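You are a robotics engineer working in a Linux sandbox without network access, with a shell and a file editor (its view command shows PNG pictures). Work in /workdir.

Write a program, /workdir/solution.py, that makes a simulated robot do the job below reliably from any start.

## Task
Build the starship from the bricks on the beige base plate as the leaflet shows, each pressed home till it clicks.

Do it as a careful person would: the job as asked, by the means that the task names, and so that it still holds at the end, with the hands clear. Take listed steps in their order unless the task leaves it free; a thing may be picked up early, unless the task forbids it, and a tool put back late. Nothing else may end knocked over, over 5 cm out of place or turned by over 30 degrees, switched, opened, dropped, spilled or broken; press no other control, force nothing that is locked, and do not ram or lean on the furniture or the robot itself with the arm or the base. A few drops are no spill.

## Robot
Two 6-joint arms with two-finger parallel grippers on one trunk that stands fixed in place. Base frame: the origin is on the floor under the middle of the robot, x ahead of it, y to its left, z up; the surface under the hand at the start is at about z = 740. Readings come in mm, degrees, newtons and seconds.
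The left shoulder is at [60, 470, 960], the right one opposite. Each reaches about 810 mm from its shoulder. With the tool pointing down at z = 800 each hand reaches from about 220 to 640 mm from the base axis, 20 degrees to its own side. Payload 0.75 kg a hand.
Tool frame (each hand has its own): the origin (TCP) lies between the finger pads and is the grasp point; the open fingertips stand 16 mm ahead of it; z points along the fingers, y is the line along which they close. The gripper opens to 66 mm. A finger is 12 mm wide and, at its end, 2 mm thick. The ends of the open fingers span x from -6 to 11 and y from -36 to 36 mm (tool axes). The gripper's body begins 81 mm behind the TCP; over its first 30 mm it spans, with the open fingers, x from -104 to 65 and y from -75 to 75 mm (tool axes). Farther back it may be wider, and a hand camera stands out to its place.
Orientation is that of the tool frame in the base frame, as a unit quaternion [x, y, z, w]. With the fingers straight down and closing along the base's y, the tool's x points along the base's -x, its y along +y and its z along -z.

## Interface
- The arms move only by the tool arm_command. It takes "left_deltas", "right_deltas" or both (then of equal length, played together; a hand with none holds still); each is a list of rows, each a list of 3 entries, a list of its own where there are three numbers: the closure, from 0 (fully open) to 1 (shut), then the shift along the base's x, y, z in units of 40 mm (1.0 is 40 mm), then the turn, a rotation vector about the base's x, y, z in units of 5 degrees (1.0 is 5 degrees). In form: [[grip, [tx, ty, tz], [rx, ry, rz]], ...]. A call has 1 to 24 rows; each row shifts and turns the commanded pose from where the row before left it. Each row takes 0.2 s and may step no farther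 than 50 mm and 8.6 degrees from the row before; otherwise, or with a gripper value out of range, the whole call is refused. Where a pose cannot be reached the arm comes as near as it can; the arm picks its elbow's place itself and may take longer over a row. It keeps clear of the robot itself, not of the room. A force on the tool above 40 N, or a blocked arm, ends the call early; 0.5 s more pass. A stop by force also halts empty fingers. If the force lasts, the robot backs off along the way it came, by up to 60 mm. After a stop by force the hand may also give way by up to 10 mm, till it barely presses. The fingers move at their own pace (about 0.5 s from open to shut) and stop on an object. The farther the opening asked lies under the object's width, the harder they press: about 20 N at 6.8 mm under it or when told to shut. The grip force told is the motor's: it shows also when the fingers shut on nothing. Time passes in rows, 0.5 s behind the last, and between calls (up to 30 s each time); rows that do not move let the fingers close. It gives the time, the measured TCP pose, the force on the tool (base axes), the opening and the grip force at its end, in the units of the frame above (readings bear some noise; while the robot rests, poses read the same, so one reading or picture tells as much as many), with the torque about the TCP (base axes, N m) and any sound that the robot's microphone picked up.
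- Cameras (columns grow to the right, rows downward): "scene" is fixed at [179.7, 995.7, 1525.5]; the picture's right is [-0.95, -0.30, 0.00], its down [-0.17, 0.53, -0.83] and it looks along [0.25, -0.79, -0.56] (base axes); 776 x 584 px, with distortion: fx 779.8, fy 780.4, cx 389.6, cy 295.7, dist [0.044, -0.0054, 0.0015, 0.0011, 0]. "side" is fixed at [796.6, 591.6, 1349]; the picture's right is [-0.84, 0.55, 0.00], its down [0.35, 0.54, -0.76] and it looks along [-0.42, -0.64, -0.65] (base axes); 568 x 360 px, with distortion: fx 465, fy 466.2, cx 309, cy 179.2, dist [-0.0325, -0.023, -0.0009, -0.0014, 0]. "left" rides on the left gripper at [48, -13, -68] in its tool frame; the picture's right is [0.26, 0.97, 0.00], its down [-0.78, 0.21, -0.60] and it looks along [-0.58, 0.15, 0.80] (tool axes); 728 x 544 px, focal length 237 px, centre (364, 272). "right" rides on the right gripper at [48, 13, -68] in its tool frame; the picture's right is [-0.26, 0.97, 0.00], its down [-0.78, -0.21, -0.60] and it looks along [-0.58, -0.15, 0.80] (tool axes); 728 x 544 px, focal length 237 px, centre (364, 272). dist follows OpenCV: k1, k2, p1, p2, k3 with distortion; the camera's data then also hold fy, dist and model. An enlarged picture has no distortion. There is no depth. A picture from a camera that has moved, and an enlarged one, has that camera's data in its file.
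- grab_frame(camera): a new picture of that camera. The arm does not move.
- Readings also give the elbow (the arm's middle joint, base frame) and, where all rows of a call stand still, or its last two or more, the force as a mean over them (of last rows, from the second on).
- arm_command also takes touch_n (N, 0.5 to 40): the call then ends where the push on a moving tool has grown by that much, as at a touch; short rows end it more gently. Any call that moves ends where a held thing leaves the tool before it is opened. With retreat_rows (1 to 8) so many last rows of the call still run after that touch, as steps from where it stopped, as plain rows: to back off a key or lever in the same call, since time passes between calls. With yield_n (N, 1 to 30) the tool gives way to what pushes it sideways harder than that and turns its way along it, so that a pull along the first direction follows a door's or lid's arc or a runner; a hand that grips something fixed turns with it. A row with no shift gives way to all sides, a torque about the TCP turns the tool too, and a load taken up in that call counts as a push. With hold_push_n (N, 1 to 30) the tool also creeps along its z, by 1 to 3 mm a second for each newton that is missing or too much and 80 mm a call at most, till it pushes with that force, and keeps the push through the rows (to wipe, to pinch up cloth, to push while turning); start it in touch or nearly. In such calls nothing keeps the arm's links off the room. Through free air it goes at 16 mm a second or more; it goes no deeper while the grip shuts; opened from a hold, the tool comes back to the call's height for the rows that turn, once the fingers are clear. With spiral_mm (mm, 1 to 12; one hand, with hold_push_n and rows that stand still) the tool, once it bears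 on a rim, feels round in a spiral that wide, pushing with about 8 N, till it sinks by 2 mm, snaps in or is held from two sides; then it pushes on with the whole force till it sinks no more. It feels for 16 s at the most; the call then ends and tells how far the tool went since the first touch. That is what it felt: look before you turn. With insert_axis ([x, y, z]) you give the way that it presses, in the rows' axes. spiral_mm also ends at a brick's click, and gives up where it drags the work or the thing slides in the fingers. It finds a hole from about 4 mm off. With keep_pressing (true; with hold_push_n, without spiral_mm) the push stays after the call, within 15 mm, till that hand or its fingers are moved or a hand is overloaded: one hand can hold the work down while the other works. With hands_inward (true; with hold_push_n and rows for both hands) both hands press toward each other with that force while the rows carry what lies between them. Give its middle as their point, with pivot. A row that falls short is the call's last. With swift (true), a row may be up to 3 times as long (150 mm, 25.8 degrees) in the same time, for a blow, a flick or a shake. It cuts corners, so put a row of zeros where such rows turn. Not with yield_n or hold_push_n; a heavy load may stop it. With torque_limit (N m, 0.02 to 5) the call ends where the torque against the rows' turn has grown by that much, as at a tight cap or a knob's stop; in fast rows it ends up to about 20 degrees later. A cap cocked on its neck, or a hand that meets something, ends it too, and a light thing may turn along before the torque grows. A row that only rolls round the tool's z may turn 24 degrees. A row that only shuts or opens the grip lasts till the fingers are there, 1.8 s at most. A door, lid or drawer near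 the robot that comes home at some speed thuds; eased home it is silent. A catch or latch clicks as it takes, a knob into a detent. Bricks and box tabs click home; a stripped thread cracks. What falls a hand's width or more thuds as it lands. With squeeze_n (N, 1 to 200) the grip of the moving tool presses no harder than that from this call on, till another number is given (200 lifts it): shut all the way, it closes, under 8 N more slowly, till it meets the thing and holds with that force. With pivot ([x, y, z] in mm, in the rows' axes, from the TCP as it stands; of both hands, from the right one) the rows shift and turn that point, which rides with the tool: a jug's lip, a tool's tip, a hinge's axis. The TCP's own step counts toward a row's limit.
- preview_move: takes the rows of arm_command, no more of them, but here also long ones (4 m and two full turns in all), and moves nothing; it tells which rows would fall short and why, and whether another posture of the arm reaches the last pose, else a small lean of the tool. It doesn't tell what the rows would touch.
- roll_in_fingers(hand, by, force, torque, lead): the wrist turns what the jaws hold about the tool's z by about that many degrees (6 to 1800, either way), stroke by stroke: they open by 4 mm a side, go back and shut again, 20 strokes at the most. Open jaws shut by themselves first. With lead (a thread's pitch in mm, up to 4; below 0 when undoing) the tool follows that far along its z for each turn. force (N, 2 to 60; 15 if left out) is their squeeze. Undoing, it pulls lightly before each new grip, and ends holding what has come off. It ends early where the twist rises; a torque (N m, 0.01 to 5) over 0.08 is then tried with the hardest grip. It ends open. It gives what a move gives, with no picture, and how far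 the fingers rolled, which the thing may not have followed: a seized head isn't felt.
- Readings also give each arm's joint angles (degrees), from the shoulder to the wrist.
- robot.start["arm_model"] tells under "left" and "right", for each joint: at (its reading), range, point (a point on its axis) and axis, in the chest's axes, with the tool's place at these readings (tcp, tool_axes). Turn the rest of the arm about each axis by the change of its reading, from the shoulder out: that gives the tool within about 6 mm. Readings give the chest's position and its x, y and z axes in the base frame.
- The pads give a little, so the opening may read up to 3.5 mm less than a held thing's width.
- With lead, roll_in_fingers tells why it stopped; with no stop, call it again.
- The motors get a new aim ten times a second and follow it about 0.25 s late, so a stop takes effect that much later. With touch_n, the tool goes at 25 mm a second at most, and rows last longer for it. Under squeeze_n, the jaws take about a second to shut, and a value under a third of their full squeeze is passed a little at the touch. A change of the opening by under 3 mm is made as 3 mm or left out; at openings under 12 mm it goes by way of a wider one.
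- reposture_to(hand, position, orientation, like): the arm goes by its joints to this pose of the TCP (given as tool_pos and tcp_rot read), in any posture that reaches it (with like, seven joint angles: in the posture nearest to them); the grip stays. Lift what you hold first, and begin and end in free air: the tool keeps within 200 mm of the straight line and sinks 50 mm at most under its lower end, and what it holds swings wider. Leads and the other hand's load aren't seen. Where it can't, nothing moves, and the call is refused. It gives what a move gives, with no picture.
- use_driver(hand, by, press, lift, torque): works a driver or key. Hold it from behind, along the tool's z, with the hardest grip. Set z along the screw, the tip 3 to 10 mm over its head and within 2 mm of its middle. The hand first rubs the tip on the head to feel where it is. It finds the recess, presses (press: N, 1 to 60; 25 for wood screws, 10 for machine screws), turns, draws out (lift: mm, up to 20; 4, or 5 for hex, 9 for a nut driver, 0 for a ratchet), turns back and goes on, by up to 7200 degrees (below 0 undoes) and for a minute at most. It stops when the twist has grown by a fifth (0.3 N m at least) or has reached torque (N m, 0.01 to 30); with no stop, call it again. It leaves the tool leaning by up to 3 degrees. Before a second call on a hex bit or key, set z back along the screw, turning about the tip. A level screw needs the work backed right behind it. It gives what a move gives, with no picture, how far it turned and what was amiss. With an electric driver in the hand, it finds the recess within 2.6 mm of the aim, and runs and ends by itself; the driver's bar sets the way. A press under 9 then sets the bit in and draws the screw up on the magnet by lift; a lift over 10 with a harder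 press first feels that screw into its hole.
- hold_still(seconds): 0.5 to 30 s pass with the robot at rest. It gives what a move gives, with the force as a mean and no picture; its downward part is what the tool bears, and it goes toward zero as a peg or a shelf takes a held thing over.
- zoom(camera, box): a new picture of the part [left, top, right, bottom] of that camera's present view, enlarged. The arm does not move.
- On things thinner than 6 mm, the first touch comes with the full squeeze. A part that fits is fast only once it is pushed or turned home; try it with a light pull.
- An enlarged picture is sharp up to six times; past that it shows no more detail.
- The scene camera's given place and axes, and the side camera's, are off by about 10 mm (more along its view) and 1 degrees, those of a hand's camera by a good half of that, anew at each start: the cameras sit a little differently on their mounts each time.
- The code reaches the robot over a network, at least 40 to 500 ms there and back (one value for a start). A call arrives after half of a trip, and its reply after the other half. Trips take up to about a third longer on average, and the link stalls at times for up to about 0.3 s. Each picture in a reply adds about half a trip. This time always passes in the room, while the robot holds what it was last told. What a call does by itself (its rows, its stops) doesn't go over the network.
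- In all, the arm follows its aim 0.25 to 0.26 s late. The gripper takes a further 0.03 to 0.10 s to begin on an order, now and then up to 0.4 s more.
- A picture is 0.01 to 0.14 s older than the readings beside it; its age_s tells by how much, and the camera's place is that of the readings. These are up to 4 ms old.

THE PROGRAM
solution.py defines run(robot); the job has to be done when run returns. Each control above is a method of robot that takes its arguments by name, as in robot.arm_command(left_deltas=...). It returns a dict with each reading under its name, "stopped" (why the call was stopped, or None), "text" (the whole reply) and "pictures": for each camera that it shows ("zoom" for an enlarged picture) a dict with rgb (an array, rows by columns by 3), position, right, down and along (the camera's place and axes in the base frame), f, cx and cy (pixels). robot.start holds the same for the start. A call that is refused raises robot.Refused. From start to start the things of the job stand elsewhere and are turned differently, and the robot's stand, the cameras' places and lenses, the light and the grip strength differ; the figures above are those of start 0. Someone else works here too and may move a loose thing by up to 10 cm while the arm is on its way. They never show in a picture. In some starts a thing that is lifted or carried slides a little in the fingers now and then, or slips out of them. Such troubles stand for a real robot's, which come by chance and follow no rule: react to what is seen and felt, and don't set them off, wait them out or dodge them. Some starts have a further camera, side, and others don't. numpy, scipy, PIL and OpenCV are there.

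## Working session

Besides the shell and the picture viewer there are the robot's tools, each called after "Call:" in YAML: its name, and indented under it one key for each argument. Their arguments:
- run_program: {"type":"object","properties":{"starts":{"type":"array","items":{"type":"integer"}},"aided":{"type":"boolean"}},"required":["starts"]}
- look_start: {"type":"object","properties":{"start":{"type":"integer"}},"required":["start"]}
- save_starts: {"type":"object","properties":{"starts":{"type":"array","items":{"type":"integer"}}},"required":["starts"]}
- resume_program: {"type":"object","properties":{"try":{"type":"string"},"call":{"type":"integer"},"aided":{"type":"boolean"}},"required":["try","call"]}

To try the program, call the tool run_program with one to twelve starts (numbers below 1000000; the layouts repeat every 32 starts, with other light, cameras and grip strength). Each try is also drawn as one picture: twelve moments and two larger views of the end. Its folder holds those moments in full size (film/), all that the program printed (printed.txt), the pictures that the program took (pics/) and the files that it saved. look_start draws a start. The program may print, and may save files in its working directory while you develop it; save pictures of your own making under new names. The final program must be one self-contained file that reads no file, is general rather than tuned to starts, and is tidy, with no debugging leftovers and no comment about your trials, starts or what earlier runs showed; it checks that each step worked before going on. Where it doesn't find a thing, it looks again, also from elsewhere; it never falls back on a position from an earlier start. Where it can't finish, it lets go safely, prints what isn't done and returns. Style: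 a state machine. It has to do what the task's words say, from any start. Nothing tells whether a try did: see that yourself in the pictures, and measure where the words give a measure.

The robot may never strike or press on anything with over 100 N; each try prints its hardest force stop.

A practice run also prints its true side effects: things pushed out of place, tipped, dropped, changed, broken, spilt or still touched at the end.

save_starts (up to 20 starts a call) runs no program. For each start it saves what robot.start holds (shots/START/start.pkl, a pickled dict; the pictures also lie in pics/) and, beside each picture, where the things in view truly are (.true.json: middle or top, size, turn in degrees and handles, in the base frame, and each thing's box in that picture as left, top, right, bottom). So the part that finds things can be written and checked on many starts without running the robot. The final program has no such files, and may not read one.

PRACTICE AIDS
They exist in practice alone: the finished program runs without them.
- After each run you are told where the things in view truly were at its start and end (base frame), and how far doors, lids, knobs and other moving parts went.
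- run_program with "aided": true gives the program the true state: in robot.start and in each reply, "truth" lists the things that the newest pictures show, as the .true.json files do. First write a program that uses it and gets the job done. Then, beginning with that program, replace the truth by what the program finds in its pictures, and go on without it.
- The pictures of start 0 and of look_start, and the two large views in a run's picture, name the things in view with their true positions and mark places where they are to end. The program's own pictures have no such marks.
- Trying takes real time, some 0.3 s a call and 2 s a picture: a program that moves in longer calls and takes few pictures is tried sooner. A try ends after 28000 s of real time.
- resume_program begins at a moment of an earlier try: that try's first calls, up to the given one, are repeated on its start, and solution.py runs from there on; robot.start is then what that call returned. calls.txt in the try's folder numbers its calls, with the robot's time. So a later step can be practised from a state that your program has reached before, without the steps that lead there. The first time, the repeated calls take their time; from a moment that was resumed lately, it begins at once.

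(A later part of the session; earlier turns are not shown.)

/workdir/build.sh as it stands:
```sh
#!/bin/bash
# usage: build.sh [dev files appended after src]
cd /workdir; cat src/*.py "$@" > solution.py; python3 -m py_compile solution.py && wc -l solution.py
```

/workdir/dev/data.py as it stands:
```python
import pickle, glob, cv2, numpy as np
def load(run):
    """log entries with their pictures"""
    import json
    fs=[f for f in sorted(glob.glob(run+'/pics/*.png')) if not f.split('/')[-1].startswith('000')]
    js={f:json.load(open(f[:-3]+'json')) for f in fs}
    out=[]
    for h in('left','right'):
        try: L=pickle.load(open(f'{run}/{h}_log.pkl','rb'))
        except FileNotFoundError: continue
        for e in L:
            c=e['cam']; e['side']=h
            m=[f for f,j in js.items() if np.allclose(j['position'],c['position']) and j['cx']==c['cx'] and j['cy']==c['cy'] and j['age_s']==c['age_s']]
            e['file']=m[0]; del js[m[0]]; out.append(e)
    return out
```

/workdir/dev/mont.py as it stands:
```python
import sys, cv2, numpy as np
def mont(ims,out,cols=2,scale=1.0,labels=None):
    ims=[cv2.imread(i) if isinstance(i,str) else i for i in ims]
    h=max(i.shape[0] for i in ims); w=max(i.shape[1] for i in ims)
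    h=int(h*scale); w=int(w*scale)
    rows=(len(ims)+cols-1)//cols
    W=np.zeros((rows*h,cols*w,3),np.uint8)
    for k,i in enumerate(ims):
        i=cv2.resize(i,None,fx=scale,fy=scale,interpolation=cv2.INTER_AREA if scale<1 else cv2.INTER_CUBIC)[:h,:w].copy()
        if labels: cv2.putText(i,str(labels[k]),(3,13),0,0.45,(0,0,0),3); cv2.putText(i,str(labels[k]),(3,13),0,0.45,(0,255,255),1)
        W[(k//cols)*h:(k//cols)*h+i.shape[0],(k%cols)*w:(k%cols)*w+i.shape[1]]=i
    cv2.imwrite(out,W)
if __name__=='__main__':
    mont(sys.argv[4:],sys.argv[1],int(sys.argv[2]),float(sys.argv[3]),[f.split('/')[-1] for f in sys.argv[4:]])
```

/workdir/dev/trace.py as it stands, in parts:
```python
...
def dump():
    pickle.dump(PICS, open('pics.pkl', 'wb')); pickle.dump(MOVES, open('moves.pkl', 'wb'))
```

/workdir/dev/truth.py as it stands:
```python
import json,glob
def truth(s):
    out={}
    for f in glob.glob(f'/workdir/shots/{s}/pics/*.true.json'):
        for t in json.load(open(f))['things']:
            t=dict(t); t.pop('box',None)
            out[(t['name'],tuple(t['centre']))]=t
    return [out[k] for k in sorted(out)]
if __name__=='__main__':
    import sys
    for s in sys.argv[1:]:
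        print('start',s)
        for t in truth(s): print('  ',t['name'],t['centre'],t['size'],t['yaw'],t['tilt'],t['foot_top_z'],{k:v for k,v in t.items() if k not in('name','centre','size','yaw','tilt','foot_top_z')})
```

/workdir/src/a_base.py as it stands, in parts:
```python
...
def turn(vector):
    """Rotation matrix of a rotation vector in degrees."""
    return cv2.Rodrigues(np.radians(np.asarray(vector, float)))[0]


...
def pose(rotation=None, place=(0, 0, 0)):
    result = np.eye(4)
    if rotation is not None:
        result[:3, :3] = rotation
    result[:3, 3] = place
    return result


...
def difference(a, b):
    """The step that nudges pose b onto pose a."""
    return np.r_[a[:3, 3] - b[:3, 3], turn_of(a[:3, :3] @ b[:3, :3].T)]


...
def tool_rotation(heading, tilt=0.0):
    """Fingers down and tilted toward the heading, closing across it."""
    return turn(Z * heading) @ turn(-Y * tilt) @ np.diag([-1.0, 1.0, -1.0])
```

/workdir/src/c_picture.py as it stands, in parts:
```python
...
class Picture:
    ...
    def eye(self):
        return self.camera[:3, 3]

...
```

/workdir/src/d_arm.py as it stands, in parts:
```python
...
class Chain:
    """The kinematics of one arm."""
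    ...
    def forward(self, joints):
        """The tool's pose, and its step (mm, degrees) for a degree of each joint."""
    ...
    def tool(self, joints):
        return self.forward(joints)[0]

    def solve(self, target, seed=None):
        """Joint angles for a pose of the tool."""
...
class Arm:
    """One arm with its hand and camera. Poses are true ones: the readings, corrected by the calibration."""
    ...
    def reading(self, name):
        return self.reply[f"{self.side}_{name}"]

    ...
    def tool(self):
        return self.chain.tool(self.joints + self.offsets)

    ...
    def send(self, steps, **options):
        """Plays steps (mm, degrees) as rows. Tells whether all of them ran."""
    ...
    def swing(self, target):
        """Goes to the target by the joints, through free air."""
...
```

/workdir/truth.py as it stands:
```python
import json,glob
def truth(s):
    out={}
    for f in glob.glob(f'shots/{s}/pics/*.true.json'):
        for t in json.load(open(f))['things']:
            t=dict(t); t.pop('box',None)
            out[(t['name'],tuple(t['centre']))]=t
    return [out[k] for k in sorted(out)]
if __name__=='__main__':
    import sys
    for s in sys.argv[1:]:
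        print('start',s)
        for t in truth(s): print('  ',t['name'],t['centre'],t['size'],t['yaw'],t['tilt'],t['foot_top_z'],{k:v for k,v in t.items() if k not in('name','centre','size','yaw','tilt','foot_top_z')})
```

```bash
cd /workdir; python3 - <<'E'
import pickle, numpy as np
np.set_printoptions(precision=2, suppress=True, linewidth=170)
D=pickle.load(open('runs/009_start7/ident.pkl','rb'))
for k,(tag,aim,q,F,t,m) in enumerate(D[:70]):
    if k: print('%-5s'%tag,'t %.1f'%t,'daim',aim-D[k-1][1],'dq',q-D[k-1][2],'trail',aim-q)
E
```

```text
small t 2.5 daim [0.05 0.15 0.1  0.1  0.1  0.1 ] dq [ 0.02  0.21 -0.17  0.01 -0.21 -0.04] trail [ 0.14 -0.33 -0.77  0.    0.06  0.08]
small t 3.4 daim [0.05 0.15 0.1  0.1  0.1  0.1 ] dq [0.   0.19 0.05 0.16 0.11 0.02] trail [ 0.19 -0.37 -0.73 -0.06  0.05  0.16]
small t 4.2 daim [0.05 0.15 0.1  0.1  0.1  0.1 ] dq [ 0.13  0.03  0.2  -0.02 -0.22  0.06] trail [ 0.11 -0.25 -0.83  0.06  0.37  0.19]
small t 5.1 daim [0.05 0.15 0.1  0.1  0.1  0.1 ] dq [0.01 0.01 0.06 0.16 0.01 0.03] trail [ 0.15 -0.1  -0.79 -0.01  0.46  0.26]
small t 6.0 daim [0.05 0.15 0.1  0.1  0.1  0.1 ] dq [ 0.13  0.33  0.06 -0.01  0.55  0.19] trail [ 0.07 -0.28 -0.75  0.1   0.01  0.17]
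small t 6.9 daim [0.05 0.15 0.1  0.1  0.1  0.1 ] dq [ 0.03  0.22 -0.08  0.05 -0.05  0.33] trail [ 0.09 -0.35 -0.57  0.15  0.16 -0.06]
small t 7.7 daim [0.05 0.15 0.1  0.1  0.1  0.1 ] dq [ 0.01  0.02  0.02  0.12 -0.03  0.04] trail [ 0.13 -0.22 -0.49  0.13  0.28  0.  ]
small t 8.6 daim [0.05 0.15 0.1  0.1  0.1  0.1 ] dq [0.02 0.28 0.06 0.05 0.45 0.13] trail [ 0.16 -0.35 -0.45  0.19 -0.07 -0.02]
small t 9.5 daim [0.05 0.15 0.1  0.1  0.1  0.1 ] dq [ 0.02  0.01  0.06  0.15 -0.12 -0.02] trail [ 0.19 -0.21 -0.41  0.14  0.16  0.1 ]
small t 10.4 daim [0.05 0.15 0.1  0.1  0.1  0.1 ] dq [ 0.01  0.07  0.31  0.37 -0.08  0.01] trail [ 0.23 -0.13 -0.62 -0.13  0.33  0.19]
small t 11.2 daim [0.05 0.15 0.1  0.1  0.1  0.1 ] dq [ 0.16  0.66 -0.11 -0.09  0.56  0.22] trail [ 0.12 -0.64 -0.41  0.06 -0.13  0.07]
small t 12.1 daim [0.05 0.15 0.1  0.1  0.1  0.1 ] dq [ 0.06  0.01  0.12  0.02 -0.29  0.05] trail [ 0.12 -0.5  -0.42  0.14  0.26  0.12]
small t 13.0 daim [0.05 0.15 0.1  0.1  0.1  0.1 ] dq [ 0.03 -0.    0.2   0.21 -0.08  0.05] trail [ 0.14 -0.35 -0.52  0.03  0.44  0.17]
small t 13.9 daim [0.05 0.15 0.1  0.1  0.1  0.1 ] dq [ 0.12  0.23  0.03 -0.09  0.47  0.13] trail [ 0.07 -0.42 -0.45  0.22  0.06  0.15]
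small t 14.7 daim [0.05 0.15 0.1  0.1  0.1  0.1 ] dq [-0.03 -0.    0.18  0.3  -0.1  -0.02] trail [ 0.15 -0.27 -0.54  0.02  0.26  0.27]
small t 15.8 daim [0.05 0.15 0.1  0.1  0.1  0.1 ] dq [ 0.03  0.26  0.15  0.27  0.31 -0.02] trail [ 0.16 -0.38 -0.59 -0.16  0.05  0.38]
small t 16.7 daim [0.05 0.15 0.1  0.1  0.1  0.1 ] dq [-0.01  0.08  0.02  0.02  0.01  0.09] trail [ 0.23 -0.31 -0.51 -0.07  0.13  0.39]
small t 17.5 daim [0.05 0.15 0.1  0.1  0.1  0.1 ] dq [ 0.13  0.12  0.13 -0.06 -0.12  0.17] trail [ 0.14 -0.28 -0.55  0.09  0.36  0.32]
small t 18.5 daim [0.05 0.15 0.1  0.1  0.1  0.1 ] dq [0.07 0.14 0.06 0.3  0.13 0.28] trail [ 0.13 -0.27 -0.5  -0.11  0.33  0.14]
small t 19.4 daim [0.05 0.15 0.1  0.1  0.1  0.1 ] dq [ 0.11  0.13  0.02 -0.15  0.43  0.06] trail [ 0.06 -0.26 -0.42  0.14  0.    0.17]
small t 20.3 daim [-0.05 -0.15 -0.1  -0.1  -0.1  -0.1 ] dq [-0.01  0.06 -0.    0.02 -0.03 -0.01] trail [ 0.02 -0.46 -0.52  0.02 -0.06  0.08]
small t 21.1 daim [-0.05 -0.15 -0.1  -0.1  -0.1  -0.1 ] dq [-0.01  0.01 -0.13  0.04 -0.03 -0.06] trail [-0.02 -0.62 -0.49 -0.12 -0.14  0.04]
small t 22.0 daim [-0.05 -0.15 -0.1  -0.1  -0.1  -0.1 ] dq [-0.   -0.01 -0.05 -0.02  0.01  0.  ] trail [-0.07 -0.76 -0.54 -0.2  -0.25 -0.06]
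small t 22.9 daim [-0.05 -0.15 -0.1  -0.1  -0.1  -0.1 ] dq [-0.05 -0.   -0.03 -0.04 -0.39 -0.07] trail [-0.07 -0.91 -0.61 -0.26  0.04 -0.09]
small t 23.8 daim [-0.05 -0.15 -0.1  -0.1  -0.1  -0.1 ] dq [-0.01 -0.    0.01  0.02 -0.12 -0.01] trail [-0.11 -1.06 -0.72 -0.38  0.05 -0.18]
small t 24.6 daim [-0.05 -0.15 -0.1  -0.1  -0.1  -0.1 ] dq [ 0.03  0.02 -0.03 -0.13 -0.21  0.04] trail [-0.18 -1.23 -0.79 -0.35  0.16 -0.31]
small t 25.5 daim [-0.05 -0.15 -0.1  -0.1  -0.1  -0.1 ] dq [-0.19 -0.02  0.02  0.02  0.02 -0.7 ] trail [-0.04 -1.36 -0.91 -0.47  0.04  0.29]
small t 26.4 daim [-0.05 -0.15 -0.1  -0.1  -0.1  -0.1 ] dq [-0.01 -0.03  0.   -0.19 -0.39  0.03] trail [-0.08 -1.47 -1.01 -0.37  0.33  0.16]
small t 27.3 daim [-0.05 -0.15 -0.1  -0.1  -0.1  -0.1 ] dq [-0.06  0.03 -0.03 -0.21 -0.11 -0.04] trail [-0.07 -1.65 -1.09 -0.27  0.33  0.1 ]
small t 28.1 daim [-0.05 -0.15 -0.1  -0.1  -0.1  -0.1 ] dq [-0.02 -0.09 -0.26 -0.18  0.28  0.03] trail [-0.1  -1.71 -0.93 -0.18 -0.05 -0.03]
small t 29.0 daim [-0.05 -0.15 -0.1  -0.1  -0.1  -0.1 ] dq [-0.05  0.   -0.07 -0.03 -0.5  -0.02] trail [-0.1  -1.87 -0.96 -0.25  0.36 -0.11]
small t 30.1 daim [-0.05 -0.15 -0.1  -0.1  -0.1  -0.1 ] dq [-0.   -0.01 -0.62 -0.28  0.48  0.04] trail [-0.14 -2.   -0.44 -0.07 -0.23 -0.24]
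small t 30.9 daim [-0.05 -0.15 -0.1  -0.1  -0.1  -0.1 ] dq [-0.06 -0.06 -0.14  0.03 -0.28 -0.08] trail [-0.14 -2.09 -0.4  -0.2  -0.04 -0.26]
small t 32.0 daim [-0.05 -0.15 -0.1  -0.1  -0.1  -0.1 ] dq [-0.02 -0.03 -0.02 -0.01  0.08 -0.01] trail [-0.17 -2.21 -0.48 -0.3  -0.22 -0.35]
small t 32.9 daim [-0.05 -0.15 -0.1  -0.1  -0.1  -0.1 ] dq [ 0.   -0.02 -0.27 -0.32  0.11 -0.27] trail [-0.22 -2.34 -0.31 -0.08 -0.44 -0.18]
small t 33.7 daim [-0.05 -0.15 -0.1  -0.1  -0.1  -0.1 ] dq [-0.07 -0.16 -0.01 -0.02 -0.18 -0.05] trail [-0.2  -2.33 -0.41 -0.16 -0.36 -0.23]
small t 34.6 daim [-0.05 -0.15 -0.1  -0.1  -0.1  -0.1 ] dq [-0.17 -0.16 -0.03 -0.02 -0.01 -0.18] trail [-0.08 -2.32 -0.48 -0.24 -0.45 -0.15]
small t 35.5 daim [-0.05 -0.15 -0.1  -0.1  -0.1  -0.1 ] dq [-0.06 -0.24 -0.07 -0.04 -0.46  0.03] trail [-0.07 -2.23 -0.52 -0.3  -0.09 -0.28]
small t 36.4 daim [-0.05 -0.15 -0.1  -0.1  -0.1  -0.1 ] dq [-0.05  0.02 -0.11 -0.24  0.06 -0.48] trail [-0.08 -2.4  -0.51 -0.16 -0.25  0.1 ]
small t 37.3 daim [-0.05 -0.15 -0.1  -0.1  -0.1  -0.1 ] dq [-0.06 -0.1  -0.02 -0.02  0.01 -0.08] trail [-0.06 -2.45 -0.59 -0.24 -0.36  0.08]
small t 38.1 daim [-0.05 -0.15 -0.1  -0.1  -0.1  -0.1 ] dq [-0.03 -0.53  0.07 -0.06 -0.48 -0.  ] trail [-0.08 -2.07 -0.76 -0.28  0.02 -0.01]
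small t 39.0 daim [-0.05 -0.15 -0.1  -0.1  -0.1  -0.1 ] dq [-0.01 -0.05  0.02 -0.3  -0.01  0.03] trail [-0.12 -2.18 -0.87 -0.07 -0.07 -0.14]
small t 39.9 daim [-0.05 -0.15 -0.1  -0.1  -0.1  -0.1 ] dq [-0.11 -0.07 -0.19 -0.01 -0.   -0.16] trail [-0.05 -2.26 -0.78 -0.17 -0.17 -0.09]
small t 40.8 daim [-0.05 -0.15 -0.1  -0.1  -0.1  -0.1 ] dq [-0.14  0.   -0.35 -0.03 -0.02 -0.17] trail [ 0.03 -2.42 -0.54 -0.24 -0.25 -0.02]
small t 41.6 daim [-0.05 -0.15 -0.1  -0.1  -0.1  -0.1 ] dq [-0.01 -0.39 -0.01  0.01 -0.44  0.02] trail [-0.   -2.18 -0.63 -0.35  0.09 -0.14]
big1  t 42.9 daim [1.25 3.75 2.5  2.5  2.5  2.5 ] dq [1.08 2.14 2.09 2.19 2.75 2.17] trail [ 0.16 -0.57 -0.22 -0.03 -0.16  0.18]
big1  t 44.4 daim [-1.94 -5.8  -3.87 -3.87 -3.87 -3.87] dq [-1.58 -4.16 -3.43 -3.77 -3.43 -3.29] trail [-0.19 -2.21 -0.66 -0.13 -0.6  -0.39]
big1  t 45.9 daim [2.07 6.2  4.13 4.13 4.13 4.13] dq [2.02 4.38 3.67 3.65 3.47 3.78] trail [-0.14 -0.4  -0.2   0.35  0.06 -0.04]
big1  t 47.4 daim [-1.94 -5.8  -3.87 -3.87 -3.87 -3.87] dq [-2.07 -4.54 -2.45 -3.42 -4.08 -4.05] trail [ 0.   -1.66 -1.62 -0.1   0.27  0.13]
big1  t 48.8 daim [2.06 6.2  4.13 4.13 4.13 4.13] dq [1.94 4.68 2.83 3.65 4.13 4.16] trail [ 0.13 -0.15 -0.32  0.38  0.27  0.1 ]
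big1  t 50.3 daim [-1.93 -5.8  -3.87 -3.87 -3.87 -3.87] dq [-1.56 -4.18 -2.22 -3.45 -4.06 -3.47] trail [-0.25 -1.78 -1.97 -0.04  0.46 -0.3 ]
big5  t 52.2 daim [1.67 5.02 3.35 3.35 3.35 3.35] dq [1.39 3.59 2.12 3.4  3.46 3.02] trail [ 0.03 -0.34 -0.73 -0.09  0.35  0.04]
big5  t 54.1 daim [-1.94 -5.8  -3.87 -3.87 -3.87 -3.87] dq [-1.74 -4.25 -3.43 -3.59 -3.32 -3.42] trail [-0.17 -1.9  -1.17 -0.38 -0.2  -0.42]
big5  t 55.9 daim [2.07 6.2  4.13 4.13 4.13 4.13] dq [2.   4.73 3.03 3.42 3.9  3.96] trail [-0.1  -0.43 -0.07  0.33  0.03 -0.25]
big5  t 57.8 daim [-1.94 -5.8  -3.87 -3.87 -3.87 -3.87] dq [-1.78 -4.3  -2.45 -3.31 -4.17 -3.82] trail [-0.26 -1.93 -1.49 -0.23  0.33 -0.3 ]
big5  t 59.7 daim [2.06 6.2  4.13 4.13 4.13 4.13] dq [1.95 4.58 3.41 3.72 3.9  4.04] trail [-0.14 -0.32 -0.78  0.18  0.56 -0.21]
big5  t 61.6 daim [-1.93 -5.8  -3.87 -3.87 -3.87 -3.87] dq [-1.85 -3.91 -3.9  -3.51 -3.12 -3.73] trail [-0.23 -2.22 -0.75 -0.18 -0.19 -0.35]
dither t 64.4 daim [0.67 2.02 1.35 1.35 1.35 1.35] dq [0.53 0.96 0.83 1.13 1.29 1.01] trail [-0.09 -1.15 -0.23  0.04 -0.14 -0.01]
dither t 67.2 daim [0.13 0.41 0.27 0.27 0.27 0.27] dq [0.21 0.43 0.22 0.37 0.25 0.31] trail [-0.16 -1.18 -0.18 -0.06 -0.12 -0.05]
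dither t 69.9 daim [0.14 0.41 0.27 0.27 0.27 0.27] dq [ 0.03  0.29  0.86  0.3  -0.14  0.31] trail [-0.05 -1.06 -0.76 -0.08  0.29 -0.09]
dither t 72.6 daim [0.13 0.41 0.27 0.27 0.27 0.27] dq [0.21 0.11 0.43 0.03 0.59 0.27] trail [-0.13 -0.77 -0.93  0.16 -0.03 -0.09]
dither t 75.2 daim [0.13 0.4  0.27 0.27 0.27 0.27] dq [ 0.15  0.41  0.48  0.36 -0.08  0.23] trail [-0.15 -0.77 -1.13  0.07  0.32 -0.05]
dither t 77.9 daim [0.13 0.41 0.27 0.27 0.27 0.27] dq [-0.03  0.52  0.08  0.22  0.5   0.29] trail [ 0.02 -0.89 -0.94  0.12  0.09 -0.08]
above t 81.7 daim [-57.15 -30.81  73.66  -0.82 -36.88 -12.27] dq [-57.12 -31.36  72.75  -0.4  -36.9  -12.73] trail [-0.01 -0.33 -0.02 -0.3   0.11  0.39]
stop  t 83.3 daim [-0.11  1.64 -0.48  0.11 -3.06 -0.36] dq [-0.11  2.41  0.09 -0.19 -2.94  0.02] trail [ 0.  -1.1 -0.6  0.   0.   0. ]
```

```bash
cd /workdir; python3 - <<'E'
import pickle, numpy as np
np.set_printoptions(precision=2, suppress=True, linewidth=170)
D=pickle.load(open('runs/010_start0/ident.pkl','rb'))
for k,(tag,aim,q,F,t,m) in enumerate(D[:70]):
    if k: print('%-5s'%tag,'t %.1f'%t,'daim',aim-D[k-1][1],'dq',q-D[k-1][2],'trail',aim-q)
E
```

```text
AB    t 2.6 daim [0.5 1.5 1.  1.  1.  1. ] dq [ 0.32  1.67 -0.1   0.78  0.56  0.49] trail [ 0.21 -0.55  0.13  0.06  0.03  0.5 ]
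AB    t 3.9 daim [-1. -3. -2. -2. -2. -2.] dq [-0.7  -1.66 -0.37 -1.79 -1.98 -1.19] trail [-0.08 -1.9  -1.51 -0.15  0.01 -0.31]
AB    t 5.2 daim [1. 3. 2. 2. 2. 2.] dq [0.99 0.97 1.54 1.6  1.38 1.52] trail [-0.08  0.13 -1.05  0.25  0.63  0.17]
AB    t 6.4 daim [-1. -3. -2. -2. -2. -2.] dq [-0.84 -1.05 -1.55 -1.9  -1.3  -1.28] trail [-0.24 -1.82 -1.5   0.15 -0.07 -0.55]
AB    t 7.7 daim [1. 3. 2. 2. 2. 2.] dq [0.71 0.96 1.35 1.89 1.37 1.45] trail [ 0.05  0.22 -0.85  0.27  0.56  0.  ]
AB    t 9.0 daim [-1. -3. -2. -2. -2. -2.] dq [-1.01 -1.01 -1.69 -1.6  -1.29 -2.02] trail [ 0.06 -1.77 -1.15 -0.13 -0.16  0.02]
AB    t 10.3 daim [1. 3. 2. 2. 2. 2.] dq [1.03 1.1  1.8  1.82 1.12 1.98] trail [ 0.03  0.14 -0.95  0.05  0.73  0.03]
AB    t 11.6 daim [-1. -3. -2. -2. -2. -2.] dq [-0.74 -0.92 -1.12 -1.7  -1.59 -1.75] trail [-0.23 -1.94 -1.83 -0.24  0.32 -0.22]
AB    t 12.8 daim [1. 3. 2. 2. 2. 2.] dq [0.7  1.5  0.45 1.57 1.92 1.43] trail [ 0.07 -0.44 -0.28  0.19  0.4   0.36]
AB    t 14.1 daim [-1. -3. -2. -2. -2. -2.] dq [-1.13 -0.78 -1.73 -1.45 -1.4  -1.59] trail [ 0.2  -2.66 -0.55 -0.36 -0.19 -0.05]
zero  t 15.0 daim [0. 0. 0. 0. 0. 0.] dq [-0.01 -0.03 -0.04  0.03 -0.02 -0.01] trail [ 0.21 -2.63 -0.52 -0.39 -0.18 -0.05]
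zero  t 15.9 daim [0. 0. 0. 0. 0. 0.] dq [ 0.04 -0.03 -0.04 -0.08 -0.05  0.03] trail [ 0.17 -2.6  -0.47 -0.31 -0.13 -0.07]
zero  t 16.8 daim [0. 0. 0. 0. 0. 0.] dq [-0.01 -0.04  0.   -0.   -0.04 -0.  ] trail [ 0.18 -2.56 -0.47 -0.31 -0.09 -0.07]
zero  t 17.7 daim [0. 0. 0. 0. 0. 0.] dq [-0.01 -0.03 -0.05  0.04  0.05 -0.01] trail [ 0.19 -2.53 -0.42 -0.35 -0.14 -0.06]
zero  t 18.6 daim [0. 0. 0. 0. 0. 0.] dq [ 0.   -0.05  0.   -0.03 -0.04 -0.02] trail [ 0.19 -2.48 -0.42 -0.33 -0.1  -0.04]
zero  t 19.4 daim [0. 0. 0. 0. 0. 0.] dq [ 0.01 -0.01 -0.04  0.   -0.    0.  ] trail [ 0.19 -2.47 -0.39 -0.33 -0.1  -0.04]
tiny  t 20.3 daim [0. 0. 0. 0. 0. 0.] dq [ 0.01 -0.03 -0.01 -0.02 -0.02  0.  ] trail [ 0.18 -2.44 -0.38 -0.31 -0.08 -0.05]
tiny  t 21.2 daim [0. 0. 0. 0. 0. 0.] dq [-0.01 -0.01 -0.06 -0.    0.02 -0.  ] trail [ 0.19 -2.42 -0.32 -0.3  -0.1  -0.04]
tiny  t 22.1 daim [0. 0. 0. 0. 0. 0.] dq [ 0.01 -0.03 -0.01 -0.02 -0.02  0.  ] trail [ 0.18 -2.38 -0.31 -0.28 -0.08 -0.04]
tiny  t 23.0 daim [0. 0. 0. 0. 0. 0.] dq [ 0.   -0.04 -0.   -0.    0.02 -0.  ] trail [ 0.18 -2.34 -0.31 -0.28 -0.1  -0.04]
tiny  t 23.9 daim [0. 0. 0. 0. 0. 0.] dq [-0.02 -0.21 -0.02  0.05 -0.06 -0.01] trail [ 0.2  -2.13 -0.29 -0.33 -0.04 -0.02]
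tiny  t 24.7 daim [0. 0. 0. 0. 0. 0.] dq [ 0.   -0.03  0.02  0.    0.03 -0.  ] trail [ 0.2  -2.09 -0.3  -0.33 -0.06 -0.02]
tiny  t 25.6 daim [0. 0. 0. 0. 0. 0.] dq [-0.   -0.04  0.03 -0.   -0.03  0.  ] trail [ 0.2  -2.05 -0.34 -0.33 -0.04 -0.02]
tiny  t 26.5 daim [0. 0. 0. 0. 0. 0.] dq [ 0.06 -0.01 -0.02 -0.05 -0.   -0.01] trail [ 0.15 -2.04 -0.31 -0.27 -0.04 -0.01]
j5    t 27.4 daim [0.   0.   0.   0.   0.   0.25] dq [ 0.01 -0.03  0.14  0.   -0.1   0.01] trail [ 0.13 -2.01 -0.45 -0.28  0.06  0.24]
j5    t 28.3 daim [0.   0.   0.   0.   0.   0.25] dq [-0.   -0.04  0.08 -0.   -0.02  0.  ] trail [ 0.13 -1.97 -0.53 -0.28  0.08  0.49]
j5    t 29.2 daim [0.   0.   0.   0.   0.   0.25] dq [ 0.04 -0.05 -0.05 -0.14  0.45  0.54] trail [ 0.1  -1.92 -0.48 -0.14 -0.37  0.19]
j5    t 30.1 daim [0.   0.   0.   0.   0.   0.25] dq [-0.01 -0.03 -0.02 -0.   -0.01 -0.  ] trail [ 0.1  -1.89 -0.46 -0.14 -0.35  0.45]
j5    t 30.9 daim [0.   0.   0.   0.   0.   0.25] dq [-0.01 -0.02 -0.06  0.04 -0.47  0.41] trail [ 0.11 -1.88 -0.4  -0.18  0.12  0.29]
j5    t 31.8 daim [0.   0.   0.   0.   0.   0.25] dq [ 0.   -0.03  0.05 -0.11 -0.04  0.57] trail [ 0.11 -1.84 -0.45 -0.07  0.16 -0.03]
j5    t 32.7 daim [0.   0.   0.   0.   0.   0.25] dq [ 0.   -0.02 -0.   -0.    0.01 -0.  ] trail [ 0.11 -1.83 -0.45 -0.07  0.15  0.22]
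j5    t 33.6 daim [0.   0.   0.   0.   0.   0.25] dq [ 0.   -0.03  0.01 -0.07  0.02  0.52] trail [ 0.11 -1.8  -0.45  0.    0.13 -0.06]
j1    t 34.5 daim [0.   0.38 0.   0.   0.   0.  ] dq [ 0.03 -0.01  0.    0.06  0.07 -0.04] trail [ 0.08 -1.42 -0.46 -0.06  0.06 -0.01]
j1    t 35.4 daim [0.   0.38 0.   0.   0.   0.  ] dq [-0.01  0.02  0.42 -0.   -0.48 -0.  ] trail [ 0.09 -1.07 -0.87 -0.05  0.54 -0.01]
j1    t 36.3 daim [0.   0.38 0.   0.   0.   0.  ] dq [ 0.   -0.02  0.01 -0.01  0.36  0.1 ] trail [ 0.09 -0.67 -0.89 -0.05  0.17 -0.12]
j1    t 37.1 daim [0.   0.38 0.   0.   0.   0.  ] dq [ 0.02  0.16 -0.08 -0.02  0.03 -0.04] trail [ 0.07 -0.45 -0.81 -0.03  0.14 -0.08]
j1    t 38.0 daim [0.   0.38 0.   0.   0.   0.  ] dq [0.01 0.31 0.01 0.12 0.09 0.06] trail [ 0.06 -0.39 -0.83 -0.15  0.06 -0.13]
j1    t 38.9 daim [0.   0.38 0.   0.   0.   0.  ] dq [-0.01  0.16 -0.02  0.01  0.04 -0.06] trail [ 0.07 -0.17 -0.81 -0.16  0.01 -0.07]
j1    t 39.8 daim [0.   0.38 0.   0.   0.   0.  ] dq [ 0.01  0.6  -0.2  -0.23  0.25  0.05] trail [ 0.06 -0.39 -0.61  0.07 -0.24 -0.12]
j1    t 40.7 daim [0.   0.38 0.   0.   0.   0.  ] dq [-0.01  0.11 -0.03  0.   -0.37 -0.  ] trail [ 0.07 -0.13 -0.58  0.06  0.13 -0.12]
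j0    t 41.6 daim [0.12 0.   0.   0.   0.   0.  ] dq [ 0.02  0.03  0.16  0.06 -0.13 -0.1 ] trail [ 0.17 -0.15 -0.74  0.    0.26 -0.01]
j0    t 42.4 daim [0.12 0.   0.   0.   0.   0.  ] dq [ 0.03  0.08  0.02  0.12  0.06 -0.29] trail [ 0.26 -0.23 -0.75 -0.12  0.21  0.27]
j0    t 43.3 daim [0.12 0.   0.   0.   0.   0.  ] dq [ 0.13  0.06 -0.02  0.    0.02  0.06] trail [ 0.25 -0.29 -0.73 -0.12  0.19  0.21]
j0    t 44.2 daim [0.12 0.   0.   0.   0.   0.  ] dq [ 0.11  0.02 -0.02 -0.01  0.02  0.04] trail [ 0.26 -0.31 -0.71 -0.11  0.17  0.17]
j0    t 45.1 daim [0.12 0.   0.   0.   0.   0.  ] dq [ 0.12  0.02 -0.03  0.04  0.05  0.1 ] trail [ 0.27 -0.32 -0.68 -0.16  0.12  0.07]
j0    t 46.0 daim [0.12 0.   0.   0.   0.   0.  ] dq [ 0.16  0.05 -0.01  0.01 -0.03 -0.08] trail [ 0.24 -0.37 -0.66 -0.17  0.15  0.15]
j0    t 46.9 daim [0.12 0.   0.   0.   0.   0.  ] dq [ 0.13 -0.05  0.07 -0.02 -0.01 -0.01] trail [ 0.24 -0.32 -0.73 -0.15  0.16  0.16]
j0    t 47.8 daim [0.12 0.   0.   0.   0.   0.  ] dq [ 0.14  0.01  0.02  0.05 -0.02  0.01] trail [ 0.22 -0.34 -0.75 -0.2   0.18  0.15]
j4    t 48.7 daim [0.   0.   0.   0.   0.25 0.  ] dq [ 0.03  0.07 -0.1  -0.17  0.69  0.09] trail [ 0.19 -0.41 -0.65 -0.04 -0.27  0.06]
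j4    t 49.6 daim [0.   0.   0.   0.   0.25 0.  ] dq [ 0.04  0.06 -0.01 -0.03  0.04 -0.03] trail [ 0.15 -0.47 -0.64 -0.01 -0.05  0.08]
j4    t 50.5 daim [0.   0.   0.   0.   0.25 0.  ] dq [ 0.07  0.03 -0.05 -0.02  0.03  0.09] trail [ 0.08 -0.5  -0.59  0.01  0.16 -0.  ]
j4    t 51.4 daim [0.   0.   0.   0.   0.25 0.  ] dq [ 0.01  0.01 -0.03  0.1   0.51  0.  ] trail [ 0.07 -0.5  -0.56 -0.09 -0.09 -0.01]
j4    t 52.3 daim [0.   0.   0.   0.   0.25 0.  ] dq [ 0.    0.04 -0.07  0.    0.08 -0.  ] trail [ 0.07 -0.54 -0.49 -0.09  0.07 -0.01]
j4    t 53.2 daim [0.   0.   0.   0.   0.25 0.  ] dq [ 0.02  0.06  0.08  0.03 -0.11  0.01] trail [ 0.05 -0.6  -0.56 -0.12  0.43 -0.01]
j4    t 54.1 daim [0.   0.   0.   0.   0.25 0.  ] dq [ 0.    0.01 -0.02 -0.14  0.74  0.03] trail [ 0.05 -0.61 -0.55  0.02 -0.06 -0.04]
j4    t 54.9 daim [0.   0.   0.   0.   0.25 0.  ] dq [ 0.02  0.04 -0.07 -0.04  0.06  0.01] trail [ 0.03 -0.65 -0.47  0.07  0.13 -0.05]
slow  t 59.7 daim [0.5 1.5 1.  1.  1.  1. ] dq [0.46 1.07 1.49 0.98 0.49 0.98] trail [ 0.06 -0.21 -0.96  0.09  0.64 -0.03]
slow  t 64.4 daim [0.5 1.5 1.  1.  1.  1. ] dq [0.32 1.76 0.41 1.04 1.48 0.82] trail [ 0.24 -0.48 -0.37  0.05  0.16  0.15]
slow  t 69.1 daim [0.5 1.5 1.  1.  1.  1. ] dq [0.66 1.71 0.36 0.95 1.28 0.77] trail [ 0.08 -0.69  0.27  0.1  -0.12  0.38]
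slow  t 73.8 daim [0.5 1.5 1.  1.  1.  1. ] dq [0.32 1.1  1.08 0.98 0.75 1.22] trail [ 0.26 -0.29  0.19  0.12  0.13  0.16]
slow  t 78.5 daim [0.5 1.5 1.  1.  1.  1. ] dq [-0.29 -0.13  0.37  1.04  0.29  1.71] trail [ 1.05  1.34  0.82  0.07  0.85 -0.55]
slow  t 83.2 daim [0.5 1.5 1.  1.  1.  1. ] dq [-0.17 -0.07  0.32  1.01  1.16  1.75] trail [ 1.71  2.91  1.5   0.06  0.69 -1.3 ]
still t 84.9 daim [0. 0. 0. 0. 0. 0.] dq [-0.02  0.05 -0.07  0.04  0.07 -0.01] trail [ 1.73  2.86  1.57  0.02  0.62 -1.28]
still t 86.5 daim [0. 0. 0. 0. 0. 0.] dq [ 0.01 -0.    0.01  0.    0.    0.  ] trail [ 1.72  2.86  1.56  0.02  0.61 -1.29]
still t 88.2 daim [0. 0. 0. 0. 0. 0.] dq [0. 0. 0. 0. 0. 0.] trail [ 1.72  2.86  1.56  0.02  0.61 -1.29]
still t 89.9 daim [0. 0. 0. 0. 0. 0.] dq [-0.01 -0.01  0.01 -0.    0.01 -0.  ] trail [ 1.73  2.87  1.55  0.02  0.61 -1.28]
still t 91.5 daim [0. 0. 0. 0. 0. 0.] dq [-0.    0.01 -0.01  0.03  0.03 -0.  ] trail [ 1.73  2.86  1.56 -0.    0.57 -1.28]
still t 93.2 daim [0. 0. 0. 0. 0. 0.] dq [-0.    0.02 -0.04  0.    0.04  0.  ] trail [ 1.73  2.84  1.59 -0.    0.53 -1.28]
above t 96.5 daim [-58.69  -5.45  -1.4   -4.48  -5.01 -17.45] dq [-57.05  -2.62   0.94  -4.62  -4.41 -18.55] trail [ 0.09  0.02 -0.75  0.14 -0.08 -0.18]
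```

```bash
cd /workdir/dev; cat env.py; python3 - <<'E'
from env import *
np.set_printoptions(precision=2, suppress=True, linewidth=170)
D=pickle.load(open('../runs/010_start0/ident.pkl','rb'))
c=Chain(pickle.load(open('../shots/0/start.pkl','rb')),'right')
R=turn(-Z*45)
for k,(tag,aim,q,F,t,m) in enumerate(D[:58]):
    d=difference(c.tool(q),c.tool(aim)); 
    dd=difference(c.tool(q),c.tool(D[k-1][2])); dc=difference(c.tool(aim),c.tool(D[k-1][1]))
    f=lambda d:np.r_[R@d[:3],R@d[3:]]
    J=c.forward(q)[1].copy(); J[:3]*=180/np.pi/1000
    if k: print('%-5s'%tag,'cmd',f(dc),'move',f(dd),'err',f(d))
E
```

```text
import glob, pickle, json, time, sys, os
for _f in sorted(glob.glob('/workdir/src/*.py')): exec(compile(open(_f).read(),_f,'exec'))
from data import load
from mont import mont
from truth import truth
np.set_printoptions(precision=2,suppress=True,linewidth=170)
def campose(c):
    return pose(Rotation.from_matrix(np.array([c['right'],c['down'],c['along']]).T).as_matrix(),c['position'])
def pic_of(e):
    c=e['cam']; return Picture(cv2.imread(e['file'])[...,::-1].copy(),c['f'],(c['cx']-0.5,c['cy']-0.5),campose(c))
def reading(e):
    h=e['side']; return pose(Rotation.from_quat(e['last'][h+'_tcp_rot']).as_matrix(),e['last'][h+'_tool_pos'])
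def draw(pic,parts,where,im=None,col=(255,0,255),blockers=(),gain=1):
    if im is None: im=np.clip(np.float32(pic.rgb[...,::-1])*gain,0,255).astype(np.uint8).copy()
    P=visible_edges(pic,parts,where,blockers)[0]
    for u in pic.project(apply(where,P)):
        x,y=np.round(u).astype(int)
        if 0<=x<im.shape[1] and 0<=y<im.shape[0]: im[y,x]=col; im[y,min(x+1,im.shape[1]-1)]=col
    return im
AB    cmd [-11.45   7.94 -21.19   1.07   3.52  -0.78] move [ -5.01   5.58 -16.4    0.79   2.15  -0.4 ] err [-0.42 -2.29 -4.78 -0.13  0.39  0.3 ]
AB    cmd [ 21.95 -16.02  43.2   -2.24  -7.01   1.52] move [ 12.16 -12.45  19.8   -1.86  -4.02   1.02] err [-10.21   1.29 -28.18   0.21   3.39  -0.26]
AB    cmd [-21.95  16.02 -43.2    2.24   7.01  -1.52] move [-14.65  14.64 -19.1    1.72   3.9   -1.  ] err [-2.91 -0.1  -4.08 -0.27  0.28  0.32]
AB    cmd [ 21.95 -16.02  43.2   -2.24  -7.01   1.52] move [ 14.58 -14.    19.91  -1.96  -3.91   1.02] err [-10.28   1.93 -27.37  -0.04   3.38  -0.25]
AB    cmd [-21.95  16.02 -43.2    2.24   7.01  -1.52] move [-13.58  12.73 -18.     1.99   3.69  -1.31] err [-1.92 -1.36 -2.18 -0.25  0.07  0.03]
AB    cmd [ 21.95 -16.02  43.2   -2.24  -7.01   1.52] move [ 15.06 -14.93  20.4   -1.83  -4.     1.46] err [ -8.81  -0.27 -24.98   0.12   3.08  -0.08]
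AB    cmd [-21.95  16.02 -43.2    2.24   7.01  -1.52] move [-15.21  15.77 -21.7    2.03   4.02  -1.48] err [-2.06 -0.53 -3.48 -0.06  0.09  0.01]
AB    cmd [ 21.95 -16.02  43.2   -2.24  -7.01   1.52] move [ 13.19 -12.44  16.4   -1.87  -3.65   1.52] err [-10.82   3.06 -30.28   0.27   3.45  -0.04]
AB    cmd [-21.95  16.02 -43.2    2.24   7.01  -1.52] move [-12.11  11.66 -18.61   1.68   3.88  -1.2 ] err [-0.98 -1.3  -5.69 -0.23  0.31  0.34]
AB    cmd [ 21.95 -16.02  43.2   -2.24  -7.01   1.52] move [ 15.26 -15.69  18.3   -1.61  -3.92   0.88] err [ -7.68  -0.97 -30.58   0.36   3.4   -0.35]
zero  cmd [0. 0. 0. 0. 0. 0.] move [ 0.3   0.    0.51  0.02 -0.08 -0.01] err [ -7.38  -0.96 -30.07   0.38   3.32  -0.36]
zero  cmd [0. 0. 0. 0. 0. 0.] move [ 0.42  0.13  0.6  -0.07 -0.12  0.03] err [ -6.96  -0.83 -29.47   0.31   3.2   -0.33]
zero  cmd [0. 0. 0. 0. 0. 0.] move [ 0.21 -0.07  0.39 -0.   -0.08 -0.  ] err [ -6.75  -0.9  -29.08   0.31   3.12  -0.33]
zero  cmd [0. 0. 0. 0. 0. 0.] move [ 0.16  0.    0.59  0.04 -0.04 -0.01] err [ -6.59  -0.9  -28.49   0.35   3.09  -0.34]
zero  cmd [0. 0. 0. 0. 0. 0.] move [ 0.21 -0.07  0.51 -0.03 -0.08  0.03] err [ -6.38  -0.97 -27.98   0.32   3.    -0.32]
zero  cmd [0. 0. 0. 0. 0. 0.] move [ 0.2   0.07  0.3   0.   -0.05  0.  ] err [ -6.18  -0.9  -27.68   0.32   2.96  -0.31]
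tiny  cmd [-0.02  0.02 -0.04  0.    0.01 -0.  ] move [ 0.15 -0.    0.4  -0.02 -0.06  0.01] err [ -6.01  -0.92 -27.24   0.3    2.89  -0.3 ]
tiny  cmd [-0.02  0.02 -0.04  0.    0.01 -0.  ] move [ 0.21 -0.07  0.41 -0.   -0.04 -0.  ] err [ -5.79  -1.   -26.79   0.3    2.84  -0.31]
tiny  cmd [-0.02  0.02 -0.04  0.    0.01 -0.  ] move [ 0.15 -0.    0.4  -0.02 -0.06  0.01] err [ -5.62  -1.02 -26.34   0.28   2.78  -0.3 ]
tiny  cmd [-0.02  0.02 -0.04  0.    0.01 -0.  ] move [ 0.   -0.    0.39 -0.   -0.02 -0.  ] err [ -5.59  -1.04 -25.9    0.28   2.75  -0.3 ]
tiny  cmd [-0.02  0.02 -0.04  0.    0.01 -0.  ] move [ 0.69  0.    2.31  0.05 -0.29 -0.02] err [ -4.89  -1.05 -23.55   0.33   2.46  -0.31]
tiny  cmd [-0.02  0.02 -0.04  0.    0.01 -0.  ] move [-0.13  0.    0.2  -0.    0.01 -0.  ] err [ -5.    -1.06 -23.3    0.32   2.46  -0.31]
tiny  cmd [-0.02  0.02 -0.04  0.    0.01 -0.  ] move [-0.01 -0.    0.2  -0.   -0.03  0.  ] err [ -4.99  -1.08 -23.06   0.32   2.43  -0.31]
tiny  cmd [-0.02  0.02 -0.04  0.    0.01 -0.  ] move [ 0.13  0.42  0.2  -0.05 -0.03  0.08] err [ -4.84  -0.68 -22.82   0.26   2.39  -0.22]
j5    cmd [-0.   -0.   -0.    0.06 -0.   -0.24] move [-0.28  0.14 -0.39  0.01  0.01  0.01] err [ -5.12  -0.54 -23.21   0.21   2.4    0.03]
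j5    cmd [-0.   -0.   -0.    0.06 -0.   -0.24] move [-0.28  0.   -0.1   0.    0.03 -0.  ] err [ -5.4   -0.53 -23.32   0.15   2.44   0.27]
j5    cmd [-0.   -0.   -0.    0.06 -0.   -0.24] move [-1.18 -0.07  0.49 -0.02  0.33 -0.47] err [ -6.57  -0.6  -22.82   0.08   2.78   0.05]
j5    cmd [-0.   -0.   -0.    0.06 -0.   -0.24] move [ 0.19 -0.07  0.41 -0.   -0.06 -0.  ] err [ -6.38  -0.67 -22.42   0.02   2.72   0.29]
j5    cmd [-0.   -0.   -0.    0.06 -0.   -0.24] move [ 1.92  0.07  0.9   0.13 -0.56 -0.41] err [ -4.46  -0.6  -21.52   0.1    2.17   0.13]
j5    cmd [-0.   -0.   -0.    0.06 -0.   -0.24] move [-0.01 -0.28  0.1   0.02 -0.04 -0.53] err [ -4.47  -0.88 -21.42   0.08   2.13  -0.16]
j5    cmd [-0.   -0.   -0.    0.06 -0.   -0.24] move [ 0.   -0.    0.2  -0.   -0.01 -0.  ] err [ -4.47  -0.88 -21.22   0.02   2.13   0.09]
j5    cmd [-0.   -0.   -0.    0.06 -0.   -0.24] move [-0.07 -0.21  0.2   0.04 -0.01 -0.49] err [ -4.53  -1.1  -21.03   0.01   2.13  -0.16]
j1    cmd [-0.53 -0.   -3.85 -0.    0.37  0.  ] move [-0.22  0.5   0.01  0.05  0.06  0.06] err [ -4.22  -0.6  -17.16   0.06   1.81  -0.1 ]
j1    cmd [-0.56 -0.   -3.85 -0.    0.37 -0.  ] move [-0.43 -0.14 -2.3  -0.   -0.04 -0.  ] err [ -4.09  -0.73 -15.61   0.06   1.4   -0.1 ]
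j1    cmd [-0.58 -0.   -3.85 -0.    0.37  0.  ] move [-1.25 -0.   -0.1   0.01  0.35 -0.1 ] err [ -4.76  -0.73 -11.86   0.07   1.38  -0.21]
j1    cmd [-0.61 -0.   -3.84 -0.    0.37 -0.  ] move [-0.03  0.14 -1.21 -0.03  0.12  0.06] err [-4.18 -0.59 -9.23  0.04  1.12 -0.14]
j1    cmd [-0.63 -0.   -3.84 -0.    0.37 -0.  ] move [-0.94  0.42 -3.29  0.12  0.41 -0.08] err [-4.49 -0.17 -8.68  0.17  1.15 -0.23]
j1    cmd [-0.66 -0.   -3.84 -0.    0.37  0.  ] move [-0.36 -0.07 -1.51 -0.    0.18  0.04] err [-4.19 -0.24 -6.35  0.16  0.96 -0.18]
j1    cmd [-0.68 -0.   -3.83 -0.    0.37  0.  ] move [-1.02 -0.56 -5.1  -0.21  0.65  0.03] err [-4.53 -0.8  -7.62 -0.05  1.23 -0.16]
j1    cmd [-0.71 -0.   -3.83 -0.    0.37  0.  ] move [ 1.2  -0.07 -0.69  0.01 -0.29  0.  ] err [-2.62 -0.87 -4.49 -0.04  0.57 -0.16]
j0    cmd [ 0.    1.27  0.   -0.    0.    0.12] move [-0.42  0.42 -1.1   0.04  0.06  0.11] err [-3.04 -1.72 -5.59 -0.    0.63 -0.17]
j0    cmd [ 0.    1.27  0.    0.   -0.    0.12] move [-0.42  0.7  -0.91  0.06  0.15  0.28] err [-3.46 -2.3  -6.5   0.06  0.78 -0.02]
j0    cmd [-0.    1.27  0.   -0.    0.    0.12] move [-0.08  1.34 -0.49  0.02  0.06  0.07] err [-3.54 -2.23 -6.98  0.07  0.84 -0.08]
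j0    cmd [-0.    1.27  0.    0.   -0.    0.13] move [-0.02  1.14 -0.1  -0.    0.02  0.08] err [-3.55 -2.36 -7.09  0.07  0.86 -0.12]
j0    cmd [-0.01  1.27  0.   -0.    0.    0.13] move [-0.03  1.34 -0.01  0.06  0.03  0.  ] err [-3.58 -2.3  -7.1   0.13  0.89 -0.25]
j0    cmd [-0.01  1.27  0.    0.    0.    0.13] move [ 0.06  1.62 -0.39 -0.    0.01  0.23] err [-3.51 -1.95 -7.49  0.12  0.9  -0.14]
j0    cmd [-0.01  1.27  0.   -0.   -0.    0.13] move [-0.21  1.21  0.1  -0.02  0.01  0.14] err [-3.71 -2.02 -7.39  0.1   0.91 -0.12]
j0    cmd [-0.02  1.27  0.   -0.    0.    0.12] move [-0.06  1.62 -0.2   0.05  0.01  0.12] err [-3.76 -1.67 -7.59  0.15  0.92 -0.13]
j4    cmd [-0.85 -0.03 -0.18 -0.01  0.25 -0.01] move [-2.   -0.28 -0.59 -0.16  0.66 -0.02] err [-4.9  -1.92 -8.    0.    1.32 -0.15]
j4    cmd [-0.85 -0.03 -0.17 -0.01  0.25 -0.01] move [-0.22  0.35 -0.61 -0.04  0.09  0.08] err [-4.26 -1.54 -8.44 -0.03  1.17 -0.07]
j4    cmd [-0.85 -0.03 -0.17 -0.01  0.25 -0.01] move [ 0.08  0.64  0.   -0.    0.01 -0.01] err [-3.33 -0.87 -8.26 -0.02  0.92 -0.07]
j4    cmd [-0.85 -0.03 -0.17 -0.01  0.25 -0.01] move [-1.62  0.35 -0.21  0.08  0.49 -0.04] err [-4.09 -0.5  -8.31  0.06  1.16 -0.1 ]
j4    cmd [-0.86 -0.03 -0.16 -0.01  0.25 -0.01] move [ 0.01  0.    0.01 -0.    0.04 -0.  ] err [-3.23 -0.47 -8.14  0.07  0.95 -0.1 ]
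j4    cmd [-0.86 -0.03 -0.16 -0.01  0.25 -0.01] move [-0.16  0.28 -1.    0.03  0.04  0.01] err [-2.54 -0.16 -8.97  0.1   0.74 -0.09]
j4    cmd [-0.86 -0.03 -0.16 -0.01  0.25 -0.01] move [-2.47 -0.5  -0.39 -0.15  0.73  0.  ] err [-4.15 -0.63 -9.21 -0.04  1.22 -0.08]
j4    cmd [-0.86 -0.03 -0.15 -0.01  0.25 -0.01] move [ 0.08  0.07 -0.01 -0.04  0.02  0.02] err [-3.21 -0.54 -9.07 -0.07  0.99 -0.06]
slow  cmd [-11.86   7.82 -21.     1.01   3.51  -0.8 ] move [-11.9    7.36 -18.89   0.98   3.05  -0.83] err [-3.25 -1.   -6.97 -0.09  0.53 -0.06]
```

```bash
cd /workdir; cat > dev/exp4.py <<'E'

def run(robot):
    a = Arm(robot, 'right'); D = []
    def rec(tag, step): D.append((tag, np.array(step), a.joints.copy(), np.r_[a.reading('force'), a.reading('ft_torque')], a.reply['time'], a.reading('tool_pos'), a.reading('tcp_rot')))
    a.swing(pose(tool_rotation(40, 8), [430, -130, 900])); rec('swing', np.zeros(6)); E = np.eye(6)
    for j, big, small in ((5, 1.5, .08), (4, 1.5, .08), (3, 1.5, .08), (0, 12, .3), (1, 12, .3), (2, 20, .3)):
        for sgn in (1, -1):
            a.send([E[j] * big * sgn / 6] * 6); rec('big%d' % j, E[j] * big * sgn)
            for k in range(26):
                a.send([E[j] * small * sgn]); rec('s%d' % j, E[j] * small * sgn)
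    pickle.dump(D, open('ident.pkl', 'wb'))
E
./build.sh dev/trace.py dev/exp4.py
```

```text
920 solution.py
```

Call:
run_program:
  starts: [6]
  aided: true

```text
start 6: the program ran to its end; ended at 262 s after 325 calls; force stops 0; side effects: none; picture: runs/013_start6/film.png
truly, at the start (base frame, mm): beige base plate middle [462.0, -41.0, 751.0], turned -88.0 degrees; dark grey two-by-four brick middle [351.0, 30.0, 755.0], turned 168.0 degrees; dark grey two-by-four brick middle [304.0, -25.0, 746.0], turned 137.0 degrees; white two-by-three sloped brick middle [282.0, -96.0, 746.0], turned -95.0 degrees; white two-by-four brick middle [429.0, -128.0, 755.0], turned 148.0 degrees; white two-by-four brick middle [577.0, -314.0, 755.0], turned 68.0 degrees; red two-by-two sloped brick middle [429.0, 124.0, 755.0], turned -92.0 degrees; red two-by-two sloped brick middle [569.0, -98.0, 755.0], turned 144.0 degrees; grey two-by-six brick middle [500.0, -217.0, 755.0], turned 46.0 degrees; grey two-by-six brick middle [488.0, 145.0, 755.0], turned 2.0 degrees; black two-by-two brick middle [427.0, 171.0, 755.0], turned -90.0 degrees; white two-by-three brick middle [425.0, -338.0, 755.0], turned -131.0 degrees; white two-by-two sloped brick middle [297.0, 237.0, 746.0], turned -52.0 degrees; black round brick middle [446.0, -421.0, 746.0], turned 35.0 degrees; black round brick middle [480.0, 188.0, 755.0], turned 95.0 degrees; red two-by-four brick middle [515.0, 318.0, 746.0], turned -69.0 degrees
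truly, at the end (base frame, mm): beige base plate middle [462.0, -41.0, 751.0], turned -88.0 degrees; dark grey two-by-four brick middle [351.0, 30.0, 755.0], turned 168.0 degrees; dark grey two-by-four brick middle [304.0, -25.0, 746.0], turned 137.0 degrees; white two-by-three sloped brick middle [282.0, -96.0, 746.0], turned -95.0 degrees; white two-by-four brick middle [429.0, -128.0, 755.0], turned 148.0 degrees; white two-by-four brick middle [577.0, -314.0, 755.0], turned 68.0 degrees; red two-by-two sloped brick middle [429.0, 124.0, 755.0], turned -92.0 degrees; red two-by-two sloped brick middle [569.0, -98.0, 755.0], turned 144.0 degrees; grey two-by-six brick middle [500.0, -217.0, 755.0], turned 46.0 degrees; grey two-by-six brick middle [488.0, 145.0, 755.0], turned 2.0 degrees; black two-by-two brick middle [427.0, 171.0, 755.0], turned -90.0 degrees; white two-by-three brick middle [425.0, -338.0, 755.0], turned -131.0 degrees; white two-by-two sloped brick middle [297.0, 237.0, 746.0], turned -52.0 degrees; black round brick middle [446.0, -421.0, 746.0], turned 35.0 degrees; black round brick middle [480.0, 188.0, 755.0], turned 95.0 degrees; red two-by-four brick middle [515.0, 318.0, 746.0], turned -69.0 degrees
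```

```bash
cd /workdir/dev; python3 - <<'E'
from env import *
D=pickle.load(open(sorted(glob.glob('../runs/013*/ident.pkl'))[0],'rb'))
c=Chain(pickle.load(open('../shots/6/start.pkl','rb')),'right')
im=np.full((900,1500,3),255,np.uint8)
cols=[(0,0,0),(0,0,255),(0,160,0),(255,0,0),(200,0,200),(0,160,200)]
k=1;n=0
while k<len(D):
    blk=D[k:k+27]; k+=27
    x0,y0=(n//2%3)*500,(n//6)*450+(n%2)*225; n+=1
    J=c.forward(blk[0][2])[1]; dq=np.linalg.solve(J,blk[1][1])
    cv2.putText(im,blk[1][0],(x0+5,y0+15),0,.5,(0,0,0))
    for j in range(6):
        q=np.array([b[2][j]-blk[0][2][j] for b in blk]); r=q-dq[j]*np.arange(27)
        pts=np.int32(np.c_[x0+10+np.arange(27)*17,y0+25+35*j-r*40])
        cv2.line(im,(x0+10,y0+25+35*j),(x0+452,y0+25+35*j),(220,220,220))
        cv2.polylines(im,[pts],False,cols[j],1,cv2.LINE_AA); cv2.putText(im,'%.2f'%dq[j],(x0+455,y0+28+35*j),0,.4,cols[j])
cv2.imwrite('/tmp/p.png',im)
E
```

```text
(no output)
```

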